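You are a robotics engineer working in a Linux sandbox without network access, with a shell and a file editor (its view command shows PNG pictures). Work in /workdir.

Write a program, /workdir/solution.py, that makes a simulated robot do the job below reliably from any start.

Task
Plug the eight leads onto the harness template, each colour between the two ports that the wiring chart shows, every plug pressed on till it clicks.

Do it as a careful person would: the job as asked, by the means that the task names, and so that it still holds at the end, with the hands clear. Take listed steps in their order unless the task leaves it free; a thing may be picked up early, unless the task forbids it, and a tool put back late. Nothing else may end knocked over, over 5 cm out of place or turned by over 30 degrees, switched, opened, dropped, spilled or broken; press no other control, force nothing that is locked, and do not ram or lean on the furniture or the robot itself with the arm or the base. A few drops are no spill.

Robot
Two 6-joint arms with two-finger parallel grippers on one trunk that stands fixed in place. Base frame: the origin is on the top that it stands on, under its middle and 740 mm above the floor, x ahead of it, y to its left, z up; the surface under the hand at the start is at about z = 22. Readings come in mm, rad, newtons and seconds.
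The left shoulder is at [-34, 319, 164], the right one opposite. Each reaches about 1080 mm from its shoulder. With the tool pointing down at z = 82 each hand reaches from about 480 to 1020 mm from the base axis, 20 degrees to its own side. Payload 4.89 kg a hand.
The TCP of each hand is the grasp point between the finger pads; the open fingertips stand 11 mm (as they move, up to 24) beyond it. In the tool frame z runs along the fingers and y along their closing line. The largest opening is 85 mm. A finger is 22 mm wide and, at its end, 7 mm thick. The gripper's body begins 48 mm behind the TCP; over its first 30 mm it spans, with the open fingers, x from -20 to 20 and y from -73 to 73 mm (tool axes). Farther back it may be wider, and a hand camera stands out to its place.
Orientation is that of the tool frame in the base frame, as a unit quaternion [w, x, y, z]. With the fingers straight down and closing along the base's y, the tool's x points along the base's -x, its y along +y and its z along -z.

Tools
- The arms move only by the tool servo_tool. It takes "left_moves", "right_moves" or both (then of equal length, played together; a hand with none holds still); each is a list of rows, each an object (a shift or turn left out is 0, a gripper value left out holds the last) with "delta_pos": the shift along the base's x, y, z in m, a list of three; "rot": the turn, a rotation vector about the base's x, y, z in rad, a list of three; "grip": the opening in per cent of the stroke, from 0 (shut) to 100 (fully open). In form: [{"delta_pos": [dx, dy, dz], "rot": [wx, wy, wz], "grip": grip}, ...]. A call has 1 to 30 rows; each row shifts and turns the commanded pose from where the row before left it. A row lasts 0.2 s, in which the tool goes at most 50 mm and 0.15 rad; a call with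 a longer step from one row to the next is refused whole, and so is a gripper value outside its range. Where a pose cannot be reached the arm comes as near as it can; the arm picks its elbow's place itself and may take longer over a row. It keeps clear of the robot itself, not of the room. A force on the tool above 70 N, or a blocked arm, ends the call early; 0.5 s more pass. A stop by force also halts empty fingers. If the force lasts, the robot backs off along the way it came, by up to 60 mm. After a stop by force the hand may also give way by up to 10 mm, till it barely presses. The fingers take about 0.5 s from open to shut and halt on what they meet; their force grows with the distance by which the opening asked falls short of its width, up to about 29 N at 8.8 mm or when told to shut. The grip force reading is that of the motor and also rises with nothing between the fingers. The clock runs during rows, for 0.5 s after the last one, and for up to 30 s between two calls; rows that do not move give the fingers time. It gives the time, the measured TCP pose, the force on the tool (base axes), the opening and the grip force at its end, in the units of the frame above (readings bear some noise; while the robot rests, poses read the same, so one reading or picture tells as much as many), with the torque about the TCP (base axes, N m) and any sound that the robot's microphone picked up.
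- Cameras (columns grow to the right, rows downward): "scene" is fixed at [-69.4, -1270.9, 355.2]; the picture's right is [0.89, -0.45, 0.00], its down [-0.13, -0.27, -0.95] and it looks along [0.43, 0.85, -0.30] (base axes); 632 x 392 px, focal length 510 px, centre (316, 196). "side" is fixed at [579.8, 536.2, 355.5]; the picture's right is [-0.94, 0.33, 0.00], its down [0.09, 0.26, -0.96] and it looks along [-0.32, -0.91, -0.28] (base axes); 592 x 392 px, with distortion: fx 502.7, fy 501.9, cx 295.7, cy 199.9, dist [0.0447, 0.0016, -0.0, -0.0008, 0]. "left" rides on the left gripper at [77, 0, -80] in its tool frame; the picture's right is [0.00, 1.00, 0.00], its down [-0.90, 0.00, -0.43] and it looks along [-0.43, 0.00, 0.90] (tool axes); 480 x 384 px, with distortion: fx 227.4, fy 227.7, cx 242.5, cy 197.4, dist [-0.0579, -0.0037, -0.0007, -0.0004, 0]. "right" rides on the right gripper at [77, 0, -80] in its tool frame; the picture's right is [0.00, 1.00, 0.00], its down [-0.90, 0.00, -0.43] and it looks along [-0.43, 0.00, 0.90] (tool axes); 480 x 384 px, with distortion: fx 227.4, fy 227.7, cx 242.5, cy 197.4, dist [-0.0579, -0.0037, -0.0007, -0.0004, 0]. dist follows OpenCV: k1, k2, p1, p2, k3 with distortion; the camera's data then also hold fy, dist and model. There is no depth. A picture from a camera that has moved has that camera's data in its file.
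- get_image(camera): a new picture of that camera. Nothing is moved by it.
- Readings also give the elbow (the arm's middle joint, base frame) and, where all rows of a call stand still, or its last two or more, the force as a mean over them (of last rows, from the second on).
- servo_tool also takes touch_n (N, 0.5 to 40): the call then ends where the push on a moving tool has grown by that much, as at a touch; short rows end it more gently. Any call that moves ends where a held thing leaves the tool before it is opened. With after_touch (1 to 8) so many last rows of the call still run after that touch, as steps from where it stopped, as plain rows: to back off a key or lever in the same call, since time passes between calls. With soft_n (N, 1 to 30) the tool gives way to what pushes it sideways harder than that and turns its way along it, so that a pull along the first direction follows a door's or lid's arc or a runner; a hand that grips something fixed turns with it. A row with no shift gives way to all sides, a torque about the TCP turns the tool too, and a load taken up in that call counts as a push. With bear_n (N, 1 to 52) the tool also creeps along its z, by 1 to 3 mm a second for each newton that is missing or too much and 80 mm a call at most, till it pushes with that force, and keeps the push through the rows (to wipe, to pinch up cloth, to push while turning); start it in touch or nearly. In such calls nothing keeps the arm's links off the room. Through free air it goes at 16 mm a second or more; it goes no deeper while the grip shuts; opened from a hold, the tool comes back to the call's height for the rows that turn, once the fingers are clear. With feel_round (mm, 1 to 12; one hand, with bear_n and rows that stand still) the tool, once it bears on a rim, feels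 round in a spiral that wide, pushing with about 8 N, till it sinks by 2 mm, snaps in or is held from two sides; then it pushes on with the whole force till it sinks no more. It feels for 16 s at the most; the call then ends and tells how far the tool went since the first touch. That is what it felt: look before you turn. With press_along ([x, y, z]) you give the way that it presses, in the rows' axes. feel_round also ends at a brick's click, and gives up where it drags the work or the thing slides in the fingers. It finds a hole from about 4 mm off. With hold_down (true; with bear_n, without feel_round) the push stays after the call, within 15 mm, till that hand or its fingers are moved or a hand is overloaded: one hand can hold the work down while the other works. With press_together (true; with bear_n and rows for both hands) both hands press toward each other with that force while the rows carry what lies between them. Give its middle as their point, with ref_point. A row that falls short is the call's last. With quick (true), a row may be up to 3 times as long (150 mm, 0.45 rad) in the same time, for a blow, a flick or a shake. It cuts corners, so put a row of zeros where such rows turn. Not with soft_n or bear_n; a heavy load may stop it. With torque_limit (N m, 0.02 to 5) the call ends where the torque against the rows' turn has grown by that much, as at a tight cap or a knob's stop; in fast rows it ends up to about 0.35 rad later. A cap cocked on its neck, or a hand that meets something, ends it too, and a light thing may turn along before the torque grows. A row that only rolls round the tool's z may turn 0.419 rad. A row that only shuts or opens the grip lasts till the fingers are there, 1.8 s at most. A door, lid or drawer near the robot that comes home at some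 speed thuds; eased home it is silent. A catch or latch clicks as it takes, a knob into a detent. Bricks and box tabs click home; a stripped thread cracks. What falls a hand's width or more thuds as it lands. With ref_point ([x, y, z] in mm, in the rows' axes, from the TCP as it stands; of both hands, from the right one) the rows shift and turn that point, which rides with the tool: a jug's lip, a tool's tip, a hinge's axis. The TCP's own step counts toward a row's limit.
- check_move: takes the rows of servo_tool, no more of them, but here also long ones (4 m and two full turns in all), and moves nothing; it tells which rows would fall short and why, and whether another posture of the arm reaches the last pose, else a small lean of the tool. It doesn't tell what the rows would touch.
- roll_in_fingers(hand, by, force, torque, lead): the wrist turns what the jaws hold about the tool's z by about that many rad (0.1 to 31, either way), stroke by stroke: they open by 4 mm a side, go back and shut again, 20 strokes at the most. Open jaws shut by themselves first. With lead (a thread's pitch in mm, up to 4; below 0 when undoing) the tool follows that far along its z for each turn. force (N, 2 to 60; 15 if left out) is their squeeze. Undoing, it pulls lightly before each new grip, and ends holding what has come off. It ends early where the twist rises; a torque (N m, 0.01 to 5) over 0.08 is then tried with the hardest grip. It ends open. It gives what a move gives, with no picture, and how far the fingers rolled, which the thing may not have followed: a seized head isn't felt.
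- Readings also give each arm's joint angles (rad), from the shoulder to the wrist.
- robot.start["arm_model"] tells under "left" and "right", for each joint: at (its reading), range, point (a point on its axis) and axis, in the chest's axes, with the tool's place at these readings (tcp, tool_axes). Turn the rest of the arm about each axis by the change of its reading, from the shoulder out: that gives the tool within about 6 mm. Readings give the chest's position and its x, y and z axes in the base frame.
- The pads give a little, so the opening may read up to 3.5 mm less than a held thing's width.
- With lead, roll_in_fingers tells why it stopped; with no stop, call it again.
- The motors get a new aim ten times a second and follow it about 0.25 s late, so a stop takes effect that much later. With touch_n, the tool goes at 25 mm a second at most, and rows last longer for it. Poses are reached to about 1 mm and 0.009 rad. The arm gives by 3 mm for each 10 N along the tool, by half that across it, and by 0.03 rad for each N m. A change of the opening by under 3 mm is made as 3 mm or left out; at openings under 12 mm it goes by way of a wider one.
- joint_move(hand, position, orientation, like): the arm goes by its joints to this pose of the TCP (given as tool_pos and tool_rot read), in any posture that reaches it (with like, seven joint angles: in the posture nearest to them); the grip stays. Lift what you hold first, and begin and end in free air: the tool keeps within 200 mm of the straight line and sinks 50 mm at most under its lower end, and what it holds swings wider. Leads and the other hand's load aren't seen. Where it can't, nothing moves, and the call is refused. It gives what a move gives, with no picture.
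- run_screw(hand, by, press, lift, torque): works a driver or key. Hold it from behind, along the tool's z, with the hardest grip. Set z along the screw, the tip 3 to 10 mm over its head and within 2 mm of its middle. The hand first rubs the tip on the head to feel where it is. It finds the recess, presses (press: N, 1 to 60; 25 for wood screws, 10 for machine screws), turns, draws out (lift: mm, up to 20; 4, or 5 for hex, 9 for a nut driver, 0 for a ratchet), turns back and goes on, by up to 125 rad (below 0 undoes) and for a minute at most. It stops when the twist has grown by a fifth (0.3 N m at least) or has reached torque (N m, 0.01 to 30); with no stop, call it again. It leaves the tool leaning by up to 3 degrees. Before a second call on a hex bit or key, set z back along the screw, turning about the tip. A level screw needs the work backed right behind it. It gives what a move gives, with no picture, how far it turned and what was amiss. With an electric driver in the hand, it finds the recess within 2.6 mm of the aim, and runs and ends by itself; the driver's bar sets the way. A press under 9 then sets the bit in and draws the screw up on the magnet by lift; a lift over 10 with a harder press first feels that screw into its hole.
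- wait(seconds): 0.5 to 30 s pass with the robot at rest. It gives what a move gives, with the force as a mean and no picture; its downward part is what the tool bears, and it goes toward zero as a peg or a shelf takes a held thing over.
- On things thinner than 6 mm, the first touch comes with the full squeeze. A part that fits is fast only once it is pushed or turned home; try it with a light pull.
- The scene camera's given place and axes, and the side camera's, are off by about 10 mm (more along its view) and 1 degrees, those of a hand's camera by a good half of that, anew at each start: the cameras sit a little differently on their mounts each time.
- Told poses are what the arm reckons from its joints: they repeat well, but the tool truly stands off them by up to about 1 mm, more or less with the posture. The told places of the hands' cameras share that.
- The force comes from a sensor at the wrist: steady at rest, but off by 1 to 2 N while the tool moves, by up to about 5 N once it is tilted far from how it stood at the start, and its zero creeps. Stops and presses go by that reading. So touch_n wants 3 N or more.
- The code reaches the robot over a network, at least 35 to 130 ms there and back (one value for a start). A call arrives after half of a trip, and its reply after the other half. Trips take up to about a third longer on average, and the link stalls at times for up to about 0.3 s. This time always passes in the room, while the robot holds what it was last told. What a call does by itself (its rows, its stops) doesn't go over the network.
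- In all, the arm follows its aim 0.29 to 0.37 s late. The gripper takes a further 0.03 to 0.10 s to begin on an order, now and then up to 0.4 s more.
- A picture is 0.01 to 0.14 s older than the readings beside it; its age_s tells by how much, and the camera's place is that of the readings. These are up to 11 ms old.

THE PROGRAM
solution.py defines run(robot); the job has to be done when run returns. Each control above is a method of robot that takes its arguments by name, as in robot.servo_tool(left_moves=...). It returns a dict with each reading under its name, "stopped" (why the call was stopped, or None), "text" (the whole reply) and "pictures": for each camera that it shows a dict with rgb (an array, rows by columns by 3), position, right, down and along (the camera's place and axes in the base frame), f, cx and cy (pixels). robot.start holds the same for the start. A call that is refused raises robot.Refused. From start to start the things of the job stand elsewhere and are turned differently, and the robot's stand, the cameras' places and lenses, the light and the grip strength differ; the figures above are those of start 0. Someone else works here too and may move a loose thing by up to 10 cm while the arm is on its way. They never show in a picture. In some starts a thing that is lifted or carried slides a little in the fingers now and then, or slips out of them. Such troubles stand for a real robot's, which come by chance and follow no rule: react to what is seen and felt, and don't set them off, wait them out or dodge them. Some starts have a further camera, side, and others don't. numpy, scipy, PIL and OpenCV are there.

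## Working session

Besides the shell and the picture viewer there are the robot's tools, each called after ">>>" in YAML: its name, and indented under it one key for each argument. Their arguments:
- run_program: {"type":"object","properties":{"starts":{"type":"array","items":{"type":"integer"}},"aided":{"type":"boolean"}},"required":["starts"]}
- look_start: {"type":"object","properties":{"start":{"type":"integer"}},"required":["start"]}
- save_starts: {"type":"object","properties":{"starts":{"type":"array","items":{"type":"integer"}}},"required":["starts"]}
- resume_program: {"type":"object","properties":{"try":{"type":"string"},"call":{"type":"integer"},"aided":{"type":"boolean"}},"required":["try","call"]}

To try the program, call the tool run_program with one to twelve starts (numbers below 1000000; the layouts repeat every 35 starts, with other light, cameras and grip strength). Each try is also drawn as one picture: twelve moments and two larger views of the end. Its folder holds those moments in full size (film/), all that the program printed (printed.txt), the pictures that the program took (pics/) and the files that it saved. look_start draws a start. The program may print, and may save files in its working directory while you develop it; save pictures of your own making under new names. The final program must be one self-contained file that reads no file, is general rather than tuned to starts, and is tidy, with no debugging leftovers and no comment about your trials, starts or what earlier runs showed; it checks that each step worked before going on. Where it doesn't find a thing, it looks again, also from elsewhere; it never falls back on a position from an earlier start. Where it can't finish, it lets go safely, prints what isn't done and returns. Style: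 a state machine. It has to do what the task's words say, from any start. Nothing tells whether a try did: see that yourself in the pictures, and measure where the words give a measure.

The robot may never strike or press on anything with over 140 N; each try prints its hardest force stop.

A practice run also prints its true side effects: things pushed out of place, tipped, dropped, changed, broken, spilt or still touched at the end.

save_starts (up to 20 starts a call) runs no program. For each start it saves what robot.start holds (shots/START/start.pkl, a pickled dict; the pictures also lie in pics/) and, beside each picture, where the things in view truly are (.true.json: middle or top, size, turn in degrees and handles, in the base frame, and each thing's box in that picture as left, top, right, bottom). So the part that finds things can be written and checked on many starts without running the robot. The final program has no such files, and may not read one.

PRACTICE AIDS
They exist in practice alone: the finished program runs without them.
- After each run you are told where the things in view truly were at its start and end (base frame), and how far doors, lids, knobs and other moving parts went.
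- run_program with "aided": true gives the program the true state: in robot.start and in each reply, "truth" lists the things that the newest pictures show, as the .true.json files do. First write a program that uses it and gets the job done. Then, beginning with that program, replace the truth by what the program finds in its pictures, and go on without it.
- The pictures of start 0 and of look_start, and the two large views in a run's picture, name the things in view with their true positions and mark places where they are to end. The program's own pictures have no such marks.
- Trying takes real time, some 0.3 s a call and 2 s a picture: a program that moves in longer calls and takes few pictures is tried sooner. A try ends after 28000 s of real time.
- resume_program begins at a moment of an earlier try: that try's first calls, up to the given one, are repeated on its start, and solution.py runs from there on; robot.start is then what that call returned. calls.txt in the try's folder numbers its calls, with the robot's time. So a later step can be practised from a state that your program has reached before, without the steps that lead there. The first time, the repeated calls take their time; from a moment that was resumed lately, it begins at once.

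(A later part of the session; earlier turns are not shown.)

```bash
cd /workdir/dev; cat parts/p3_board.py parts/p4_arm.py
```

```text
# ---------------------------------------------------------------- the template in pictures

def on_board(board, points):
    """Points of the template's frame in the base frame; board is [x, y, z, yaw]."""
    return np.asarray(points, float) @ spin(board[3]).T + board[:3]


def box_grid(box, step):
    """Level points all over a box (x from, x to, y from, y to), rows along x."""
    x, y = np.meshgrid(np.arange(box[0], box[1], step), np.arange(box[2], box[3], step), indexing="ij")
    return np.stack([x, y, np.zeros_like(x)], -1).astype(float)


def in_box(points, box):
    x, y = points[..., 0], points[..., 1]
    return (x >= box[0]) & (x <= box[1]) & (y >= box[2]) & (y <= box[3])


def spot_board(view):
    """The template's rough place from its pattern of green panels, or None."""
    step = 4.0
    grid = box_grid((0, 760, -900, 150), step) + UP * BOARD_TOP
    rgb = view.sample(grid).astype(np.float32)
    green = np.where(rgb[..., 1] > rgb[..., 0] * 1.25, 1.0, -0.5) * view.shows(grid)
    around, best = box_grid((-220, 221, -220, 221), step), (0.0, None)
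    for yaw in np.arange(-45, 46, 2.0):
        local = around @ spin(yaw)
        pattern = np.any([in_box(local, p) for p in PANELS], 0) * 1.5 - in_box(local, OUTLINE) * 0.5
        score = cv2.filter2D(green, -1, pattern, borderType=cv2.BORDER_CONSTANT) / (pattern > 0).sum()
        if score.max() > best[0]:
            best = score.max(), np.r_[grid[np.unravel_index(score.argmax(), score.shape)], yaw]
    return best[1] if best[0] > 0.6 else None


def board_edges():
    """Points on the edges of the panels and port discs, their outward normals, and which are discs."""
    rows = []
    for x0, x1, y0, y1 in PANELS:
        for s in np.linspace(0.08, 0.92, 14):
            x, y = x0 + (x1 - x0) * s, y0 + (y1 - y0) * s
            rows += [(x, y0, 0, 0, -1, 0), (x, y1, 0, 0, 1, 0), (x0, y, 0, -1, 0, 0), (x1, y, 0, 1, 0, 0)]
    for port in PORTS.values():
        for out in level(np.arange(0, 360, 18.0)):
            rows.append(np.r_[port + out[:2] * DISC_RADIUS, DISC_TOP - BOARD_TOP, out])
    rows = np.array(rows, float)
    return rows[:, :3], rows[:, 3:], rows[:, 2] > 0


EDGE_POINTS, EDGE_NORMALS, EDGE_ON_DISC = board_edges()


def find_edges(view, board, reach, usable):
    """Where the picture has the template's edges, searched that many mm to both sides."""
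    points, normals = on_board(board, EDGE_POINTS), EDGE_NORMALS @ spin(board[3]).T
    pixels = view.project(points)
    across = unit(view.project(points + 0.5 * np.cross(normals, UP)) - pixels)[:, ::-1] * [1, -1]
    scale = 2 * ((view.project(points + 0.5 * normals) - pixels) * across).sum(1)
    across *= np.sign(scale)[:, None]
    offsets = np.linspace(-1, 1, 41) * (np.maximum(reach * abs(scale), 2) + 2)[:, None]
    line = np.moveaxis(pixels[:, None] + offsets[..., None] * across[:, None], -1, 0)[::-1]
    red, blue = (map_coordinates(view.rgb[..., c].astype(float), line, order=1) for c in (0, 2))
    spacing = offsets[:, 1] - offsets[:, 0]
    slope = gaussian_filter1d(np.where(EDGE_ON_DISC[:, None], -blue, red), 2, axis=1, order=1) / spacing[:, None]
    each, peak = np.arange(len(points)), slope[:, 4:-4].argmax(1) + 4
    before, here, after = (slope[each, peak + k] for k in (-1, 0, 1))
    found = offsets[each, peak] + spacing * 0.5 * (before - after) / np.minimum(before - 2 * here + after, -1e-6)
    facing = ((points - view.eye) * normals).sum(1)
    good = (here > 6) & (peak > 4) & (peak < 36) & view.shows(points) & usable
    good &= ((points - view.eye) @ view.axes[:, 2] > 30)
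    good &= ~EDGE_ON_DISC | ((facing > -10) & (facing < 0.45 * (view.eye[2] - DISC_TOP)))
    return good, (pixels + found[:, None] * across)[good], across[good]


def fit_board(pictures, unpack, start, prior, reaches, usable=True):
    """Fits numbers that unpack to (board, mount) to the template's edges; gives them and the share that fit."""
    x = np.array(start, float)
    for reach in reaches:
        board, mount = unpack(x)
        edges = [find_edges(View(p, mount), board, reach, usable) for p in pictures]

        def residuals(x):
            board, mount = unpack(x)
            points = on_board(board, EDGE_POINTS)
            return np.concatenate([((View(p, mount).project(points[good]) - pixels) * across).sum(1)
                                   for p, (good, pixels, across) in zip(pictures, edges)] + [prior(x)])
        result = least_squares(residuals, x, loss="soft_l1" if reach > 4 else "cauchy", f_scale=0.4,
                               x_scale="jac", max_nfev=25)
        x = result.x
    in_view = sum((View(p, mount).shows(on_board(board, EDGE_POINTS)) & usable).sum() for p in pictures)
    return x, (abs(result.fun) < 0.5).sum() / max(in_view, 50)


def newly_coloured(now, before, colour):
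    """0 to 1 for each pixel: how much it looks like a lead of that colour that the empty template lacked."""
    tint, changed = chroma(now), ramp(np.linalg.norm(np.log((now + 12) / (before + 12)), axis=-1), 0.15, 0.35)
    if colour == "green":
        was_green = likeness(before, before, colour)
        return changed * likeness(now, now, colour) * np.maximum(1 - was_green, now[..., 1] > 1.12 * before[..., 1])
    if colour in HUES:
        return changed * likeness(now, now, colour)
    grey = ramp(np.linalg.norm(tint - np.array(GREY), axis=-1), 50, 30)
    return changed * grey * (ramp(now[..., 1], 90, 130) if colour == "white" else ramp(now[..., 1], 125, 95))


def find_stray(views, references, balance, board, colour, seated):
    """(likelihood, place) of a plug of that colour on the template, leaving out those seated at the given places."""
    box = np.array(OUTLINE) + [-10, 10, -10, 10]
    best = 0.0, None
    for height in np.arange(8, 30, 4.0):
        grid = on_board(board, box_grid(box, 1.5) + UP * height)
        votes, shown = [], []
        for view, reference in zip(views, references):
            now, before = (cv2.GaussianBlur(v.sample(grid) * balance, (0, 0), 0.7) for v in (view, reference))
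            vote = newly_coloured(now, before, colour).astype(np.float32)
            vote = cv2.morphologyEx(cv2.morphologyEx(vote, cv2.MORPH_CLOSE, disc(1)), cv2.MORPH_OPEN, disc(2))
            free = view.shows(grid)
            for foot in seated:
                ends = view.at_height(view.project(foot + np.outer((0, HEIGHT), UP)), grid[0, 0, 2])
                free &= segment_distance(grid, *ends) > RADIUS + 1
            votes.append(cv2.GaussianBlur(vote * free, (0, 0), 2.5))
            shown.append(cv2.GaussianBlur(free.astype(np.float32), (0, 0), 2.5))
        score = np.sum(votes, 0) / (np.sum(shown, 0) + 0.4)
        if score.max() > best[0]:
            best = score.max(), grid[np.unravel_index(score.argmax(), score.shape)]
    return best


# ---------------------------------------------------------------- the chart in pictures

# The chart leans on a stand and draws the ports as the template has them. Its place is [x, y, yaw] of its foot.
CHART_SLOPE, CHART_MIDDLE, CHART_STRETCH = 60.0, 142.5, 1.04
CHART_HALF_WIDTH, CHART_LENGTH, CHART_DEPTH = 204.0, 308.0, 190.0


def chart_axes(yaw):
    """Up the chart's face, across it, and out of it."""
    ahead, slope = level(np.asarray(yaw, float)), np.radians(CHART_SLOPE)
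    return (ahead * np.cos(slope) + UP * np.sin(slope), np.cross(UP, ahead),
            UP * np.cos(slope) - ahead * np.sin(slope))


def chart_dots(charts):
    up, across, _ = (a[:, None] for a in chart_axes(charts[:, 2]))
    ports = np.array(list(PORTS.values()), float)
    return (charts * [1, 1, 0])[:, None] + (ports[:, :1] + CHART_MIDDLE) * up + ports[:, 1:] * CHART_STRETCH * across


def read_chart(views, balance, near):
    """The chart's place and the two ports of each colour, or None if they cannot be read for sure."""
    images = [cv2.GaussianBlur(v.rgb * balance, (0, 0), 1.0) for v in views]
    marks = []
    for rgb in images:
        ink = np.max([likeness(rgb, rgb, c) for c in HUES], 0).astype(np.float32)
        marks.append(cv2.GaussianBlur(cv2.morphologyEx(ink, cv2.MORPH_OPEN, disc(3.5)), (0, 0), 2.5))
    chart = np.array(near, float)
    for step, count in ((np.array([5, 5, 2.0]), 16), (np.array([1, 1, 0.4]), 6)):
        charts = chart + np.mgrid[(slice(-count, count + 1),) * 3].reshape(3, -1).T * step
        dots = chart_dots(charts).reshape(-1, len(PORTS) * (2 * count + 1), 3)
        score = sum(v.sample(dots, mark) * v.shows(dots) for v, mark in zip(views, marks))
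        chart = charts[score.reshape(len(charts), -1).sum(1).argmax()]
    dots = chart_dots(chart[None])
    seen = np.array([v.shows(dots)[0] for v in views])
    if not seen.any(0).all():
        return None
    tones = np.array([v.sample(dots, rgb)[0] for v, rgb in zip(views, images)])
    tones = (tones * seen[..., None]).sum(0) / seen.sum(0)[:, None]
    paper = np.tile(np.percentile(tones.max(1), 75) * WOOD / WOOD[0], (len(tones), 1))
    fits = np.array([likeness(tones, paper, c) for c in COLOURS for _ in range(2)])
    slots, ports = linear_sum_assignment(-fits)
    if fits[slots, ports].min() < 0.3:
        return None
    names = np.array(list(PORTS))[ports].reshape(-1, 2)
    return chart, {colour: tuple(map(str, pair)) for colour, pair in zip(COLOURS, names)}


def chart_solid(chart):
    """The chart with its stand as (outward normal, offset) of bounding planes."""
    up, across, out = chart_axes(chart[2])
    foot, ahead = chart * [1, 1, 0], level(chart[2])
    return [(out, out @ foot), (across, across @ foot + CHART_HALF_WIDTH), (-across, CHART_HALF_WIDTH - across @ foot),
            (UP, up[2] * CHART_LENGTH), (-ahead, -ahead @ foot)]


# ---------------------------------------------------------------- the arm and the room

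UPPER_ARM, FOREARM, WRIST_SIDE, WRIST_LINK, WRIST_BACK = 425.0, 392.0, 133.5, 100.0, 242.0
CAMERA = np.array([77.0, 0.0, -80.0 - TIP])
# The mast on the trunk and the parked left arm, as rods: one end, the other end, the distance to keep.
TRUNK = [((-15, 0, 0), (-150, 0, 900), 54), ((106, 290, 0), (-85, 220, 540), 135)]


def hand_points(opening):
    """Points over the hand's surface, in tool axes from the fingertips."""
    inner = opening / 2
    outer = inner + FINGER_THICKNESS
    rings = [(0, 11, inner), (0, 11, outer), (-5, 9, outer + 6), (-15, 10, outer + 6), (-28, 11, outer + 6),
             (-38, 12, outer + 12), (-52, 18, max(outer + 26, 48)), (-72, 20, 64 + opening / 9),
             (-100, 22, 64 + opening / 9)]
    points = [(x * half, side * y, z) for z, half, y in rings for side in (-1, 1) for x in (-1, -0.5, 0, 0.5, 1)]
    points += [(x * 21, y, -72) for x in (-1, 1) for y in (-35, 0, 35)]
    points += [(*(out[:2] * r), z) for z, r in ((-100, 36), (-140, 48), (-190, 42), (-235, 46))
               for out in level(np.arange(0, 360, 45.0))]
    points += [CAMERA + (x, y, z) for x, z in ((-13, -4), (15, 9), (26, -16), (0, -28)) for y in (-16, 16)]
    return np.array(points, float)


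class Arm:
    """Joint angles of the right arm at poses, and how far it then stays from itself."""

    def __init__(self, start):
        model = start["arm_model"]["right"]
        self.shoulder = np.array(start["chest position"], float) + model["point"][0]
        self.limits = np.array(model["range"], float)[[0, 1, 3, 4, 5, 6]]

    def bearing(self, point):
        """The yaw at which the last joint is about in the middle of its range."""
        away = point[..., :2] - self.shoulder[:2]
        side = WRIST_SIDE / np.maximum(np.linalg.norm(away, axis=-1), 240)
        return heading(away) - np.degrees(np.arcsin(side))

    def solve(self, poses):
        """Gives the joints' least margin (rad), the least margin to the arm itself, and the wrist's balls."""
        axes, tips = tool_axes(poses), poses[:, :3] - self.shoulder
        tool_x, tool_y, tool_z = np.moveaxis(axes, -1, 0)
        wrist = tips - (WRIST_BACK + TIP) * tool_z
        radius = np.linalg.norm(wrist[:, :2], axis=1)
        first = np.radians(heading(wrist)) - np.arcsin(WRIST_SIDE / np.maximum(radius, WRIST_SIDE))
        out = level(np.degrees(first))
        side = np.cross(UP, out)
        link = unit(np.cross(tool_z, side))
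        knuckle = wrist - WRIST_LINK * link
        x, z = (knuckle * out).sum(1), knuckle[:, 2]
        bend = np.clip((x * x + z * z - UPPER_ARM ** 2 - FOREARM ** 2) / (2 * UPPER_ARM * FOREARM), -1, 1)
        third = np.arccos(bend)
        second = np.pi / 2 - np.arctan2(z, x) - np.arctan2(FOREARM * np.sin(third), UPPER_ARM + FOREARM * bend)
        fourth = np.arctan2(link[:, 2], (link * out).sum(1)) + second + third
        fifth = np.arccos(np.clip((tool_z * side).sum(1), -1, 1))
        nominal = np.degrees(first) - poses[:, 3]
        sixth = np.degrees(np.arctan2((link * tool_y).sum(1), -(link * tool_x).sum(1)))
        joints = np.stack([first, second, third, fourth, fifth, np.radians(nominal + wrap(sixth - nominal))], 1)
        slack = np.minimum(joints - self.limits[:, 0], self.limits[:, 1] - joints).min(1)
        slack = np.minimum(slack, np.minimum(np.sin(fifth) - 0.4, (radius - 165) / 100))

        joint = 138 * side
        elbow = joint + UPPER_ARM * (out * np.sin(second)[:, None] + UP * np.cos(second)[:, None])
        local = np.array([(0, s * y, z) for s in (-1, 1) for y, z in ((48, -24), (60, -59), (60, -89))]
                         + [(82, 0, -115), (0, 0, -114), (0, 0, -170), (0, 0, -229)], float)
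        balls = np.stack([knuckle, knuckle - 60 * side, knuckle - 127 * side], 1)
        parts = np.concatenate([tips[:, None] + local @ np.swapaxes(axes, 1, 2), balls], 1)
        sizes = np.array([42] * 6 + [42, 85, 85, 85] + [90] * 3)
        gaps = [segment_distance(parts, a[:, None], b[:, None]) - sizes - r for a, b, r in (
            (0 * joint - UP * self.shoulder[2], 0 * joint, 62), (0 * joint, joint, 60), (joint, elbow, 55))]
        gaps.append(segment_distance(parts[:, :10], (elbow - 131 * side)[:, None], balls[:, 2:]) - sizes[:10] - 34)
        balls = np.concatenate([wrist[:, None], balls], 1)
        rods = [(joint, elbow, 50), (elbow + 9 * side, elbow - 111 * side, 55), (elbow - 131 * side, balls[:, 3], 38),
                (balls[:, 1], balls[:, 3], 40), (wrist, tips - 60 * tool_z, 45)]
        for a, b, size in rods:
            points = np.linspace(a, b, 8, axis=1) + self.shoulder
            gaps += [segment_distance(points, np.array(foot), np.array(top)) - size - r for foot, top, r in TRUNK]
        return slack, np.hstack(gaps).min(1), balls + self.shoulder


class Room:
    """What stands on the bench, as maps of the distance to things of a few heights."""
    BOX, STEP = (-60, 800, -1000, 320), 1.5

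    def __init__(self):
        self.grid = box_grid(self.BOX, self.STEP)
        self.layers, self.planes = {}, []

    def cells(self, points):
        index = np.rint((points[..., :2] - (self.BOX[0], self.BOX[2])) / self.STEP).astype(int)
        return tuple(np.clip(index[..., k], 0, self.grid.shape[k] - 1) for k in (0, 1))

    def distances(self, mask):
        cells = np.minimum(cv2.distanceTransform((~mask).astype(np.uint8), cv2.DIST_L2, 5), 400)
        return (cells - 0.5) * self.STEP

    def put(self, name, top, mask):
        self.layers[name] = top, self.distances(mask)

    def put_posts(self, name, top, radius, places):
        mask = np.zeros(self.grid.shape[:2], bool)
        if len(places):
            mask[self.cells(np.array(places))] = True
        self.layers[name] = top, self.distances(mask) + self.STEP / 2 - radius

    def put_board(self, board):
        local = (self.grid - board[:3]) @ spin(board[3])
        self.put("board", BOARD_TOP, in_box(local, OUTLINE))
        self.put("parts", PARTS_TOP, np.any([in_box(local, p) for p in PARTS], 0))
        self.put("lever", LEVER_TOP, in_box(local, LEVER))

    def beside(self, name, points):
        """Level distance of points from the things of one map."""
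        return self.layers[name][1][self.cells(points)]

    def gap(self, points, skip=()):
        """Distance of points from the nearest thing; below 0 inside one. The bench itself is left out."""
        cells, gap = self.cells(points), np.full(points.shape[:-1], 300.0)
        for name, (top, layer) in self.layers.items():
            if name not in skip:
                beside, above = layer[cells], points[..., 2] - top
                gap = np.minimum(gap, np.where((beside > 0) & (above > 0), np.hypot(beside, above),
                                               np.maximum(beside, above)))
        for solid in self.planes:
            gap = np.minimum(gap, np.max([points @ normal - offset for normal, offset in solid], 0))
        return gap


class Stuck(Exception):
    """A step did not go as planned; the state machine looks again and goes on."""


class Hand:
    """Moves the right hand along ways that are checked against the arm and the room."""

    def __init__(self, robot):
        self.robot, self.reply = robot, robot.start
        self.arm, self.room = Arm(robot.start), Room()
        self.mount, self.opening = np.zeros(6), STROKE
        self.clicks = self.pops = 0
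        self.pose = np.zeros(5)
        self.pose[3] = self.arm.bearing(np.array(self.reply["right_tool_pos"], float))
        self.follow()

    def measured(self):
        w, x, y, z = self.reply["right_tool_rot"]
        axes = Rotation.from_quat([x, y, z, w]).as_matrix()
        return np.array(self.reply["right_tool_pos"], float) + TIP * axes[:, 2], axes

    def follow(self):
        """Takes the measured pose for the commanded one, as the robot does after a stop."""
        tip, self.axes = self.measured()
        yaw = self.pose[3] + wrap(heading(self.axes[:, 1]) - 90 - self.pose[3])
        self.pose = np.r_[tip, yaw, np.degrees(np.arctan2(self.axes[2, 0], -self.axes[2, 2]))]

    @property
    def force(self):
        return np.array(self.reply.get("right_mean force", self.reply["right_contact_force"]), float)

    @property
    def width(self):
        return self.reply["right_opening"]

    def nearest_turn(self, place, yaw):
        """That yaw as the last joint can take it at that place."""
        middle = self.arm.bearing(place)
        return middle + wrap(yaw - middle)

    def margin(self, poses, opening, skip=()):
        """The room (mm) left around the hand and arm at each pose; below 0 the pose is not to be taken."""
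        poses = np.atleast_2d(poses)
        slack, own, balls = self.arm.solve(poses)
        local = hand_points(opening)
        points = poses[:, None, :3] + local @ np.swapaxes(tool_axes(poses), 1, 2)
        allowance = np.clip(-local[:, 2] * 0.06 - 1, 0, 8)
        bench = np.where(local[:, 2] < -20, points[..., 2], 300 * points[..., 2])
        gap = np.minimum(self.room.gap(points, skip), bench) - allowance
        wrist = np.minimum(self.room.gap(balls, skip), balls[..., 2]) - 68
        return np.min([gap.min(1), wrist.min(1), own, (slack - 0.06) * 100], 0)

    def leeway(self, poses, force):
        """The room (mm) that the arm has from itself when it pushes down from these poses with that force."""
        slack, own, _ = self.arm.solve(np.array(poses) - [0, 0, 0.33 * force + 4, 0, 0])
        return np.minimum(own, (slack - 0.06) * 100)

    def steps(self, way, speed=240.0, rate=40.0):
        """The poses of the rows that follow a way at that many mm/s and degrees/s."""
        poses = []
        for a, b in zip(way, way[1:]):
            angle = np.hypot(*(b - a)[3:])
            travel = np.linalg.norm((b - a)[:3]) + np.radians(angle) * TIP
            poses += list(np.linspace(a, b, int(max(travel / speed, angle / rate) / 0.2) + 2)[1:])
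        return np.array(poses)

    def listen(self, reply):
        sounds = " ".join(line for line in reply["text"].splitlines() if "heard" in line)
        self.clicks += sounds.count("snap")
        self.pops += sounds.count("pop")
        return reply

    def send(self, rows, **options):
        self.reply = self.listen(self.robot.servo_tool(right_moves=rows, **options))
        if self.reply["stopped"] or "bear_n" in options:
            self.follow()
        return self.reply["stopped"]

    def move(self, *way, speed=240.0, rate=40.0, opening=None, rest=0, **options):
        """Follows the way unchecked. Only a touch that was asked for may stop it; tells whether one did."""
        poses = self.steps([self.pose] + [np.array(p, float) for p in way], speed, rate)
        # The force reading shifts as the tool turns, so a call that feels for a touch turns by little.
        turned = np.cumsum(np.hypot(*np.diff(np.vstack([self.pose, poses]), axis=0)[:, 3:].T)) * ("touch_n" in options)
        parts = [part for run in np.split(poses, np.flatnonzero(np.diff(turned // 35)) + 1)
                 for part in np.array_split(run, -(-len(run) // 26))]
        for part in parts:
            rows = []
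            for pose in part:
                axes = tool_axes(pose)
                shift = pose[:3] - self.pose[:3] - TIP * (axes - self.axes)[:, 2]
                rows.append({"delta_pos": list(shift / 1000),
                             "rot": list(Rotation.from_matrix(axes @ self.axes.T).as_rotvec())})
                self.pose, self.axes = pose, axes
            if opening is not None:
                rows[0]["grip"], self.opening, opening = 100 * opening / STROKE, opening, None
            stopped = self.send(rows + [{}] * rest * (part is parts[-1]), **options)
            if stopped and "as much as was asked" in stopped:
                return True
            if stopped:
                raise Stuck(stopped)
        tip, axes = self.measured()
        off = np.linalg.norm(tip - self.pose[:3]) + 50 * np.linalg.norm(axes - self.axes)
        if rest or off > 25:
            self.follow()
        if off > 25:
            raise Stuck("the arm fell short")
        return False

    def grip(self, opening):
        self.opening = min(opening, STROKE)
        self.send([{"grip": 100 * self.opening / STROKE}])

    def shut(self, gently):
        """Shuts the fingers; gently, it goes by small steps, in case they meet something that stands fast."""
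        openings = [*np.arange(self.opening - 3.5, RADIUS, -3.5)] * int(gently) + [0.0]
        self.opening = 0.0
        self.send([{"grip": 100 * opening / STROKE} for opening in openings])

    def look(self):
        return View(self.listen(self.robot.get_image(camera="right"))["pictures"]["right"], self.mount)

    def route(self, goal, opening, lowest=70.0, over_board=None):
        """The shortest clear way to a pose by up, across and down, by way of one more pose if need be."""
        here, ways = self.pose, [[]]
        middle = (here + goal) / 2
        outward = unit((middle[:3] - self.arm.shoulder) * [1, 1, 0])
        for height in (lowest, lowest + 30, lowest + 80, lowest + 150):
            a, b = (np.r_[p[:2], max(p[2], height), p[3:]] for p in (here, goal))
            ways.append([a, b])
            for out, pitch in itertools.product((0, 40, 90, 160, -60), (middle[4], 0, 25)):
                via = np.r_[(a + b)[:3] / 2 + out * outward, middle[3], pitch]
                ways += [[a, via, b], [a, np.r_[via[:3], a[3], pitch], np.r_[via[:3], b[3], pitch], b]]
        for out, pitch in itertools.product((40, 90, 160), (0, 25)):
            a, b = (np.r_[p[:3] + out * unit((p[:3] - self.arm.shoulder) * [1, 1, 0]), p[3:]] for p in (here, goal))
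            a[2], b[2] = max(a[2], lowest), max(b[2], lowest)
            ways.append([a, np.r_[a[:4], pitch], np.r_[b[:4], pitch], b])
        ways = [self.steps([here] + way + [goal], 60, 25) for way in ways], ways
        ends = self.margin([here, goal], opening)
        for poses, way in sorted(zip(*ways), key=lambda pair: len(pair[0])):
            near = [np.linalg.norm(poses[:, :3] - p[:3], axis=1) + np.hypot(*(poses - p)[:, 3:].T) for p in (here, goal)]
            need = np.minimum(5, np.minimum(ends[0] - 1 + near[0] / 12, ends[1] - 1 + near[1] / 12))
            if over_board and (poses[self.room.beside("board", poses) < 0, 2] < over_board).any():
                continue
            if (self.margin(poses, opening) >= need).all():
                return [p for p, before in zip(way + [goal], [here] + way) if abs(p - before).max() > 1e-6] or [goal]
        raise Stuck("no clear way")

    def travel(self, goal, opening=None, lowest=70.0, **options):
        width = max(self.width, opening or 0)
        return self.move(*self.route(np.array(goal, float), width, lowest), opening=opening, **options)
```

```bash
cd /workdir/dev; cat parts/p5_look.py
```

```text
# ---------------------------------------------------------------- looking about

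class Eyes:
    """Finds the template, the chart and the plugs, and keeps the room's maps up to date."""

    def __init__(self, hand):
        self.hand, self.room = hand, hand.room
        self.board = self.chart = self.wiring = None
        self.balance = np.ones(3, np.float32)
        shape = self.room.grid.shape[:2]
        self.bench, self.bare = np.zeros(shape, bool), np.zeros(shape, bool)
        self.cords = {colour: np.zeros(shape, bool) for colour in COLOURS}
        self.hints = {colour: np.zeros(shape, np.float32) for colour in COLOURS}
        self.loose = {colour: [] for colour in COLOURS}
        self.stations, self.references = [], []

    def look_from(self, pose, lowest=70.0):
        self.hand.travel(pose, opening=STROKE, lowest=lowest, rest=1)
        return self.hand.look()

    def vantage(self, targets, eyes, spread=25.0):
        """The pose, quickest to reach, that puts the camera at one of these places with the targets in view."""
        hand, targets, eyes = self.hand, np.atleast_2d(targets), np.atleast_2d(eyes)
        bearing = hand.arm.bearing(targets.mean(0))
        turns = np.array(list(itertools.product(np.r_[hand.pose[3], bearing + np.arange(-150, 151, 15)],
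                                                (-25, -12, 0, 6, 12, 25, 38, 50))))
        poses = np.hstack([np.repeat(eyes, len(turns), 0), np.tile(turns, (len(eyes), 1))])
        axes = tool_axes(poses)
        x, y, z = np.einsum("tni,nij->jtn", targets[:, None] - poses[:, :3], axes)
        depth, high = 0.9 * z - 0.43 * x, 0.9 * x + 0.43 * z
        poses[:, :3] -= axes @ CAMERA
        seen = (high - spread > -0.05 * depth) & (high + spread < 0.75 * depth) & (abs(y) + spread < 0.95 * depth)
        poses = poses[seen.all(0) & (poses[:, 2] > 30)]
        effort = np.linalg.norm(poses[:, :3] - hand.pose[:3], axis=1) + 5 * np.hypot(*(poses - hand.pose)[:, 3:].T)
        effort += 0.8 * abs(poses[:, 3] - bearing) + 2 * abs(poses[:, 4] - 15)
        clear = hand.margin(poses, STROKE) > 12 if len(poses) else np.zeros(0, bool)
        return poses[clear][effort[clear].argmin()] if clear.any() else None

    def find_board(self):
        """Finds the template, and from several views of it how the camera sits on the hand."""
        hand = self.hand
        for x, y in ((380, -390), (380, -200), (380, -600), (480, -390), (330, -390)):
            first = self.look_from([x, y, 250, 0, 10], lowest=250)
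            rough = spot_board(first)
            if rough is not None:
                break
        else:
            raise Stuck("the template is not in sight")
        self.room.put_board(rough)
        self.room.planes = [chart_solid(np.r_[on_board(rough, [OUTLINE[1] + 5, 0, 0])[:2], rough[3]])]
        pictures = [first.picture]
        for x, y, z, yaw, pitch in ((45, 0, 125, 0, 12), (10, -40, 85, 80, 5), (30, 0, 70, 0, 38), (10, 60, 85, -95, 5),
                                    (20, 40, 110, -150, -10)):
            pose = np.r_[on_board(rough, [x, y, z]), yaw + rough[3], pitch]
            if hand.margin(pose, STROKE)[0] > 8:
                pictures.append(self.look_from(pose).picture)
        fits = [fit_board(pictures, lambda x: (x[:4], x[4:]), np.r_[shifted(rough, first.axes @ shift), shift, 0, 0, 0],
                          lambda x: np.r_[x[4:7] / 20, (x[2] - BOARD_TOP) * 0.5], (12, 9, 7, 5, 3, 2, 1.5))
                for shift in itertools.product((-9, 0, 9), (-9, 0, 9), (0,))]
        x, share = max(fits, key=lambda fit: fit[1])
        if share < 0.4:
            raise Stuck("the template's edges do not fit")
        self.board, hand.mount = x[:4], x[4:]
        self.room.put_board(self.board)
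        around = box_grid((-200, 100, -260, 260), 4.0)
        outside = ~in_box(around, np.array(OUTLINE) * 1.15)
        around = on_board(self.board, around) * [1, 1, 0]
        views = [View(p, hand.mount) for p in pictures]
        tone = np.median(np.vstack([v.sample(around)[outside & v.shows(around)] for v in views]), 0)
        self.balance = (WOOD / tone).astype(np.float32)

    def board_views(self):
        """Views of the template's four quarters, from the same poses each time."""
        if self.stations:
            return [self.look_from(pose, lowest=110) for pose in self.stations]
        stations, views = [], []
        for x, y in ((60, -93), (-60, -93), (-60, 93), (60, 93)):
            middle = on_board(self.board, [x, y, 0])
            pose = self.vantage(middle, [middle + (dx, 0, 210) for dx in (0, -15)], spread=72)
            if pose is not None:
                stations.append(pose)
                views.append(self.look_from(pose, lowest=110))
        self.stations = stations
        return views

    def stray(self, colour, seated):
        return find_stray(self.board_views(), self.references, self.balance, self.board, colour, seated)

    def find_wiring(self):
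        near = np.r_[on_board(self.board, [OUTLINE[1] + 40, 0, 0])[:2], self.board[3]]
        views = []
        for x, y, z, yaw, pitch in ((90, 0, 250, -175, 25), (80, 60, 220, -165, 25), (80, -60, 220, -180, 25),
                                    (40, 0, 280, -175, 30)):
            pose = np.r_[on_board(self.board, [x, y, z]), yaw + self.board[3], pitch]
            if self.hand.margin(pose, STROKE)[0] > 10:
                views.append(self.look_from(pose))
                reading = read_chart(views, self.balance, near)
                if reading:
                    self.chart, self.wiring = reading
                    behind = level(self.board[3])
                    self.room.planes = [chart_solid(self.chart), [(-behind, -behind @ self.chart - CHART_DEPTH)]]
                    return
        raise Stuck("the chart cannot be read")

    def hidden(self, view, points):
        """Whether the template or the chart stands between the camera and points beside the template."""
        rise = (view.eye - points) / (view.eye[2] - points[..., 2:])
        covered = np.zeros(points.shape[:-1], bool)
        for name in ("board", "parts"):
            top = self.room.layers[name][0]
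            covered |= (self.room.beside(name, points + rise * (top - points[..., 2:])) < 1) & (points[..., 2] < top)
        return covered

    def scan(self, views):
        """Takes in from these views where the bench is bare, and where cords and loose plugs lie."""
        room, sightings = self.room, []
        nearest = np.full(self.bench.shape, np.inf)
        for view in views:
            corners = room.cells(view.eye + np.outer((-1.2, 1.2), (1, 1, 0)) * view.eye[2])
            part = tuple(slice(*ends) for ends in corners)
            flat = room.grid[part] + UP * 2
            rgb = cv2.GaussianBlur(view.rgb * self.balance, (0, 0), 0.6)
            ground = ground_of(rgb, 60 * view.focal[0] / view.eye[2])
            tint, shade = chroma(rgb), rgb[..., 0] / ground[..., 0]
            wood = (abs(tint[..., 0] + 4) < 25) & (abs(tint[..., 1]) < 11) & (shade > 0.74) & (shade < 1.3)
            wood &= rgb[..., 0] > 0.35 * np.percentile(rgb[:200, :, 0], 70)
            likes = np.dstack([likeness(rgb, ground, colour) for colour in COLOURS] + [wood]).astype(np.float32)
            tinted = (view.sample(flat, rgb / ground) - 1) @ unit(CORD_TINTS).T
            away = np.linalg.norm((flat - view.eye)[..., :2], axis=-1) / view.eye[2]
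            seen = view.shows(flat) & (away < 1.15) & ~self.hidden(view, flat)
            low, high = view.sample(flat, likes), view.sample(flat + UP * 9, likes)
            wood, best = np.zeros_like(self.bench), seen & (away < nearest[part])
            wood[part] = (low[..., -1] > 0.6) & seen
            self.bench |= wood
            nearest[part][best], self.bare[part][best] = away[best], wood[part][best]
            for k, colour in enumerate(COLOURS):
                self.cords[colour][part][best] = ((tinted.argmax(-1) == k) & (tinted[..., k] > 0.22))[best]
                self.hints[colour][part][best] = high[..., k][best]
                blobs = self.blobs(view, rgb, colour, flat[0, 0] + UP * 9, high[..., k] > 0.5, wood)
                sightings += [(doubt, colour, place) for doubt, place in blobs]
        for colour in COLOURS:
            kept = [p for p in self.loose[colour] if nearest[room.cells(p)] > 0.8]
            rivals = [p for other in HUES for p in self.loose[other] if colour not in HUES]
            for _, _, place in sorted((s for s in sightings if s[1] == colour), key=lambda s: s[0]):
                if all(np.linalg.norm((place - p)[:2]) > gap for ps, gap in ((kept, 15), (rivals, 12)) for p in ps):
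                    kept.append(place)
            self.loose[colour] = kept

    def blobs(self, view, rgb, colour, corner, mask, wood):
        """(doubt, place) of each plug-sized blob with bench around it, in a map that begins at that corner."""
        room, found = self.room, []
        count, _, stats, centres = cv2.connectedComponentsWithStats(
            cv2.morphologyEx(mask.astype(np.uint8), cv2.MORPH_OPEN, disc(3)))
        for stat, centre in zip(stats[1:], centres[1:]):
            place = corner + np.r_[centre[::-1], 0] * room.STEP
            away = np.linalg.norm((place - view.eye)[:2]) / view.eye[2]
            ring = place + level(np.arange(0, 360, 10.0)) * 22
            around = wood[room.cells(ring)].sum() / max((room.beside("board", ring) > 8).sum(), 12)
            if not (100 < stat[cv2.CC_STAT_AREA] * room.STEP ** 2 < 600 and stat[2:4].max() * room.STEP < 36
                    and away < 1.1 and around > 0.4 and view.shows(place + (ring - place) * 0.6).all()
                    and min(room.beside("board", place) - 2, room.beside("clutter", place) - 4) > 0):
                continue
            tone = np.median(view.sample((place + (ring - place) * 0.15)[None], rgb)[0], 0)
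            alike = np.linalg.norm(view.sample(ring[None], rgb)[0] - tone, axis=1) < 0.2 * np.linalg.norm(tone)
            if alike.mean() < 0.2 and could_be(tone, colour):
                found.append((away + 1 - around + 2 * alike.mean(), place))
        return found

    def hunches(self, colour, centre, reach):
        """The few places within reach where the bench shows most of a colour, be it no whole plug."""
        room, places = self.room, []
        allowed = (np.linalg.norm((room.grid - centre)[..., :2], axis=-1) < reach) & (room.layers["clutter"][1] > 4)
        allowed &= (room.layers["board"][1] > 0) & ((room.layers["loose"][1] > 2) | (colour in HUES))
        density = cv2.GaussianBlur(self.hints[colour] * allowed, (0, 0), 2.8)
        while len(places) < 3 and density.max() > 0.3:
            places.append(room.grid[np.unravel_index(density.argmax(), density.shape)] + UP * 11)
            density[np.linalg.norm((room.grid - places[-1])[..., :2], axis=-1) < 25] = 0
        return places

    def survey(self):
        """Looks over the bench all round the template."""
        views = []
        for x, y in ((195, 325), (45, 315), (-105, 315), (10, 0), (-105, -315), (45, -315), (195, -335)):
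            spot = on_board(self.board, [x, y, 0]) * [1, 1, 0]
            poses = [np.r_[spot + [dx, 0, 150], 0, pitch] for dx, pitch in ((0, 15), (30, 25), (60, 35))]
            views += [self.look_from(p, lowest=150) for p in [p for p in poses if self.hand.margin(p, STROKE)[0] > 10][:1]]
        room = self.room
        room.put("clutter", 50.0, np.zeros_like(self.bench))
        self.scan(views)
        top = cv2.morphologyEx(self.bench.astype(np.uint8), cv2.MORPH_OPEN, disc(16))
        past_edge = room.grid[..., 1] < np.percentile(room.grid[top > 0][:, 1], 1)
        room.put("edge", -100.0, past_edge)
        clutter = ~self.bench & ~past_edge & (room.layers["board"][1] > 30)
        clutter = cv2.morphologyEx(clutter.astype(np.uint8), cv2.MORPH_OPEN, disc(11))
        room.put("clutter", 50.0, clutter > 0)
        for places in self.loose.values():
            places[:] = [p for p in places if room.beside("clutter", p) > 6]

    def glance(self, places, spread=55.0):
        """Looks down on these places of the bench from as near as shows them all; gives the view, or None."""
        middle = np.mean(places, 0) * [1, 1, 0]
        for height, aside in ((200, 0), (230, 0), (230, 40), (270, 40), (320, 80)):
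            pose = self.vantage(places, middle + UP * height + aside * level(np.arange(0, 360, 45.0)), spread)
            if pose is not None:
                view = self.look_from(pose, lowest=100)
                self.scan([view])
                return view
        return None

    def wholeness(self, view, colour):
        """Near 1 if the cord runs unbroken from plug to plug, much less if another lies across it."""
        ends, step = np.array(self.loose[colour][:2]), 0.6
        low, high = ends.min(0) - 110, ends.max(0) + 110
        grid = box_grid((low[0], high[0], low[1], high[1]), step) + UP * 2
        rgb = cv2.GaussianBlur(view.sample(grid, view.rgb.astype(np.float32)) * self.balance, (0, 0), 0.8)
        others = [c for c in COLOURS if c != colour
                  and (c == "black" or any(in_box(p, (low[0] - 150, high[0] + 150, low[1], high[1])) for p in self.loose[c]))]
        share = cord_share(rgb / ground_of(rgb, 90) - 1, colour, others or ["white"])
        share[~view.shows(grid)] = 0
        unseen = self.hidden(view, grid) | (self.room.beside("board", grid) < 8)
        ridge = (share > 0.35) & (share >= cv2.dilate(share, disc(1))) & ~unseen
        plugs = [np.linalg.norm(grid - view.at_height(view.project(p), 2.0), axis=-1) < 9 for p in ends]
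        for floor in np.arange(1.4, 0.1, -0.05):
            _, parts = cv2.connectedComponents(((share > floor) | unseen | plugs[0] | plugs[1]).astype(np.uint8))
            if plugs[0].any() and set(parts[plugs[0]]) & set(parts[plugs[1]]):
                on_cord = ridge & np.isin(parts, parts[plugs[0]])
                return floor / np.median(share[on_cord]) if on_cord.any() else 1.0
        return 0.0

    def cord_toward(self, colour, place):
        """A point of the cord a hand's width from the plug at that place, or None."""
        _, parts = cv2.connectedComponents(cv2.dilate(self.cords[colour].astype(np.uint8), disc(2)))
        away = np.linalg.norm((self.room.grid - place)[..., :2], axis=-1)
        own = np.isin(parts, parts[self.cords[colour] & (away < 16)]) & (away > 45) & (away < 65)
        return np.median(self.room.grid[own], 0) if own.any() else None

    def bare_without(self, colour):
        def around(mask, cells):
            return cv2.dilate(mask.astype(np.uint8), disc(cells)) > 0
        others = np.any([self.cords[c] for c in COLOURS if c not in (colour, "black")], 0)
        open_bench = (self.room.layers["clutter"][1] > 10) & (self.room.layers["board"][1] > 10)
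        return self.bare | around(self.cords[colour], 8) & ~around(others, 1) & open_bench

    def lifted(self, colour):
        """Takes a lead off the maps of the bench."""
        self.bare, self.loose[colour] = self.bare_without(colour), []
        self.cords[colour][:] = self.hints[colour][:] = False

    def elbow_room(self, colour):
        """For each cell, how far the bench is bare around it once that lead is gone."""
        taken = ~self.bare_without(colour)
        return self.room.distances(cv2.morphologyEx(taken.astype(np.uint8), cv2.MORPH_OPEN, disc(1)) > 0)

    def examine(self, colour, place):
        """Looks at a plug from three sides and gives how it lies, or None if there is none."""
        views, first = [], heading(self.hand.pose[:3] - place)
        for third in range(3):
            eyes = np.array([place + r * (level(first + 120.0 * third + a) * np.sin(t) + UP * np.cos(t))
                             for a in (0, -25, 25) for t in np.radians((36, 27)) for r in (150, 185)])
            ground = place * [1, 1, 0] + UP * 3
            open_view = [self.room.gap(ground + unit(e - ground) * np.arange(8, 140, 6.0)[:, None], ("loose",)).min() > 6
                         for e in eyes]
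            for choice in (eyes[open_view], place + (eyes - place) * [0.25, 0.25, 1.15]):
                pose = self.vantage(place, choice) if len(choice) else None
                if pose is not None:
                    views.append(self.look_from(pose, lowest=min(pose[2], self.hand.pose[2])))
                    break
        fits = []
        for with_metal in (False, True):
            plug = fit_plug(views, self.balance, place, colour, with_metal)
            fits += [plug] if plug and plug.match > 0.45 else []
            if fits and fits[0].match > 0.75:
                break
        return max(fits, key=lambda fit: fit.match, default=None)
```

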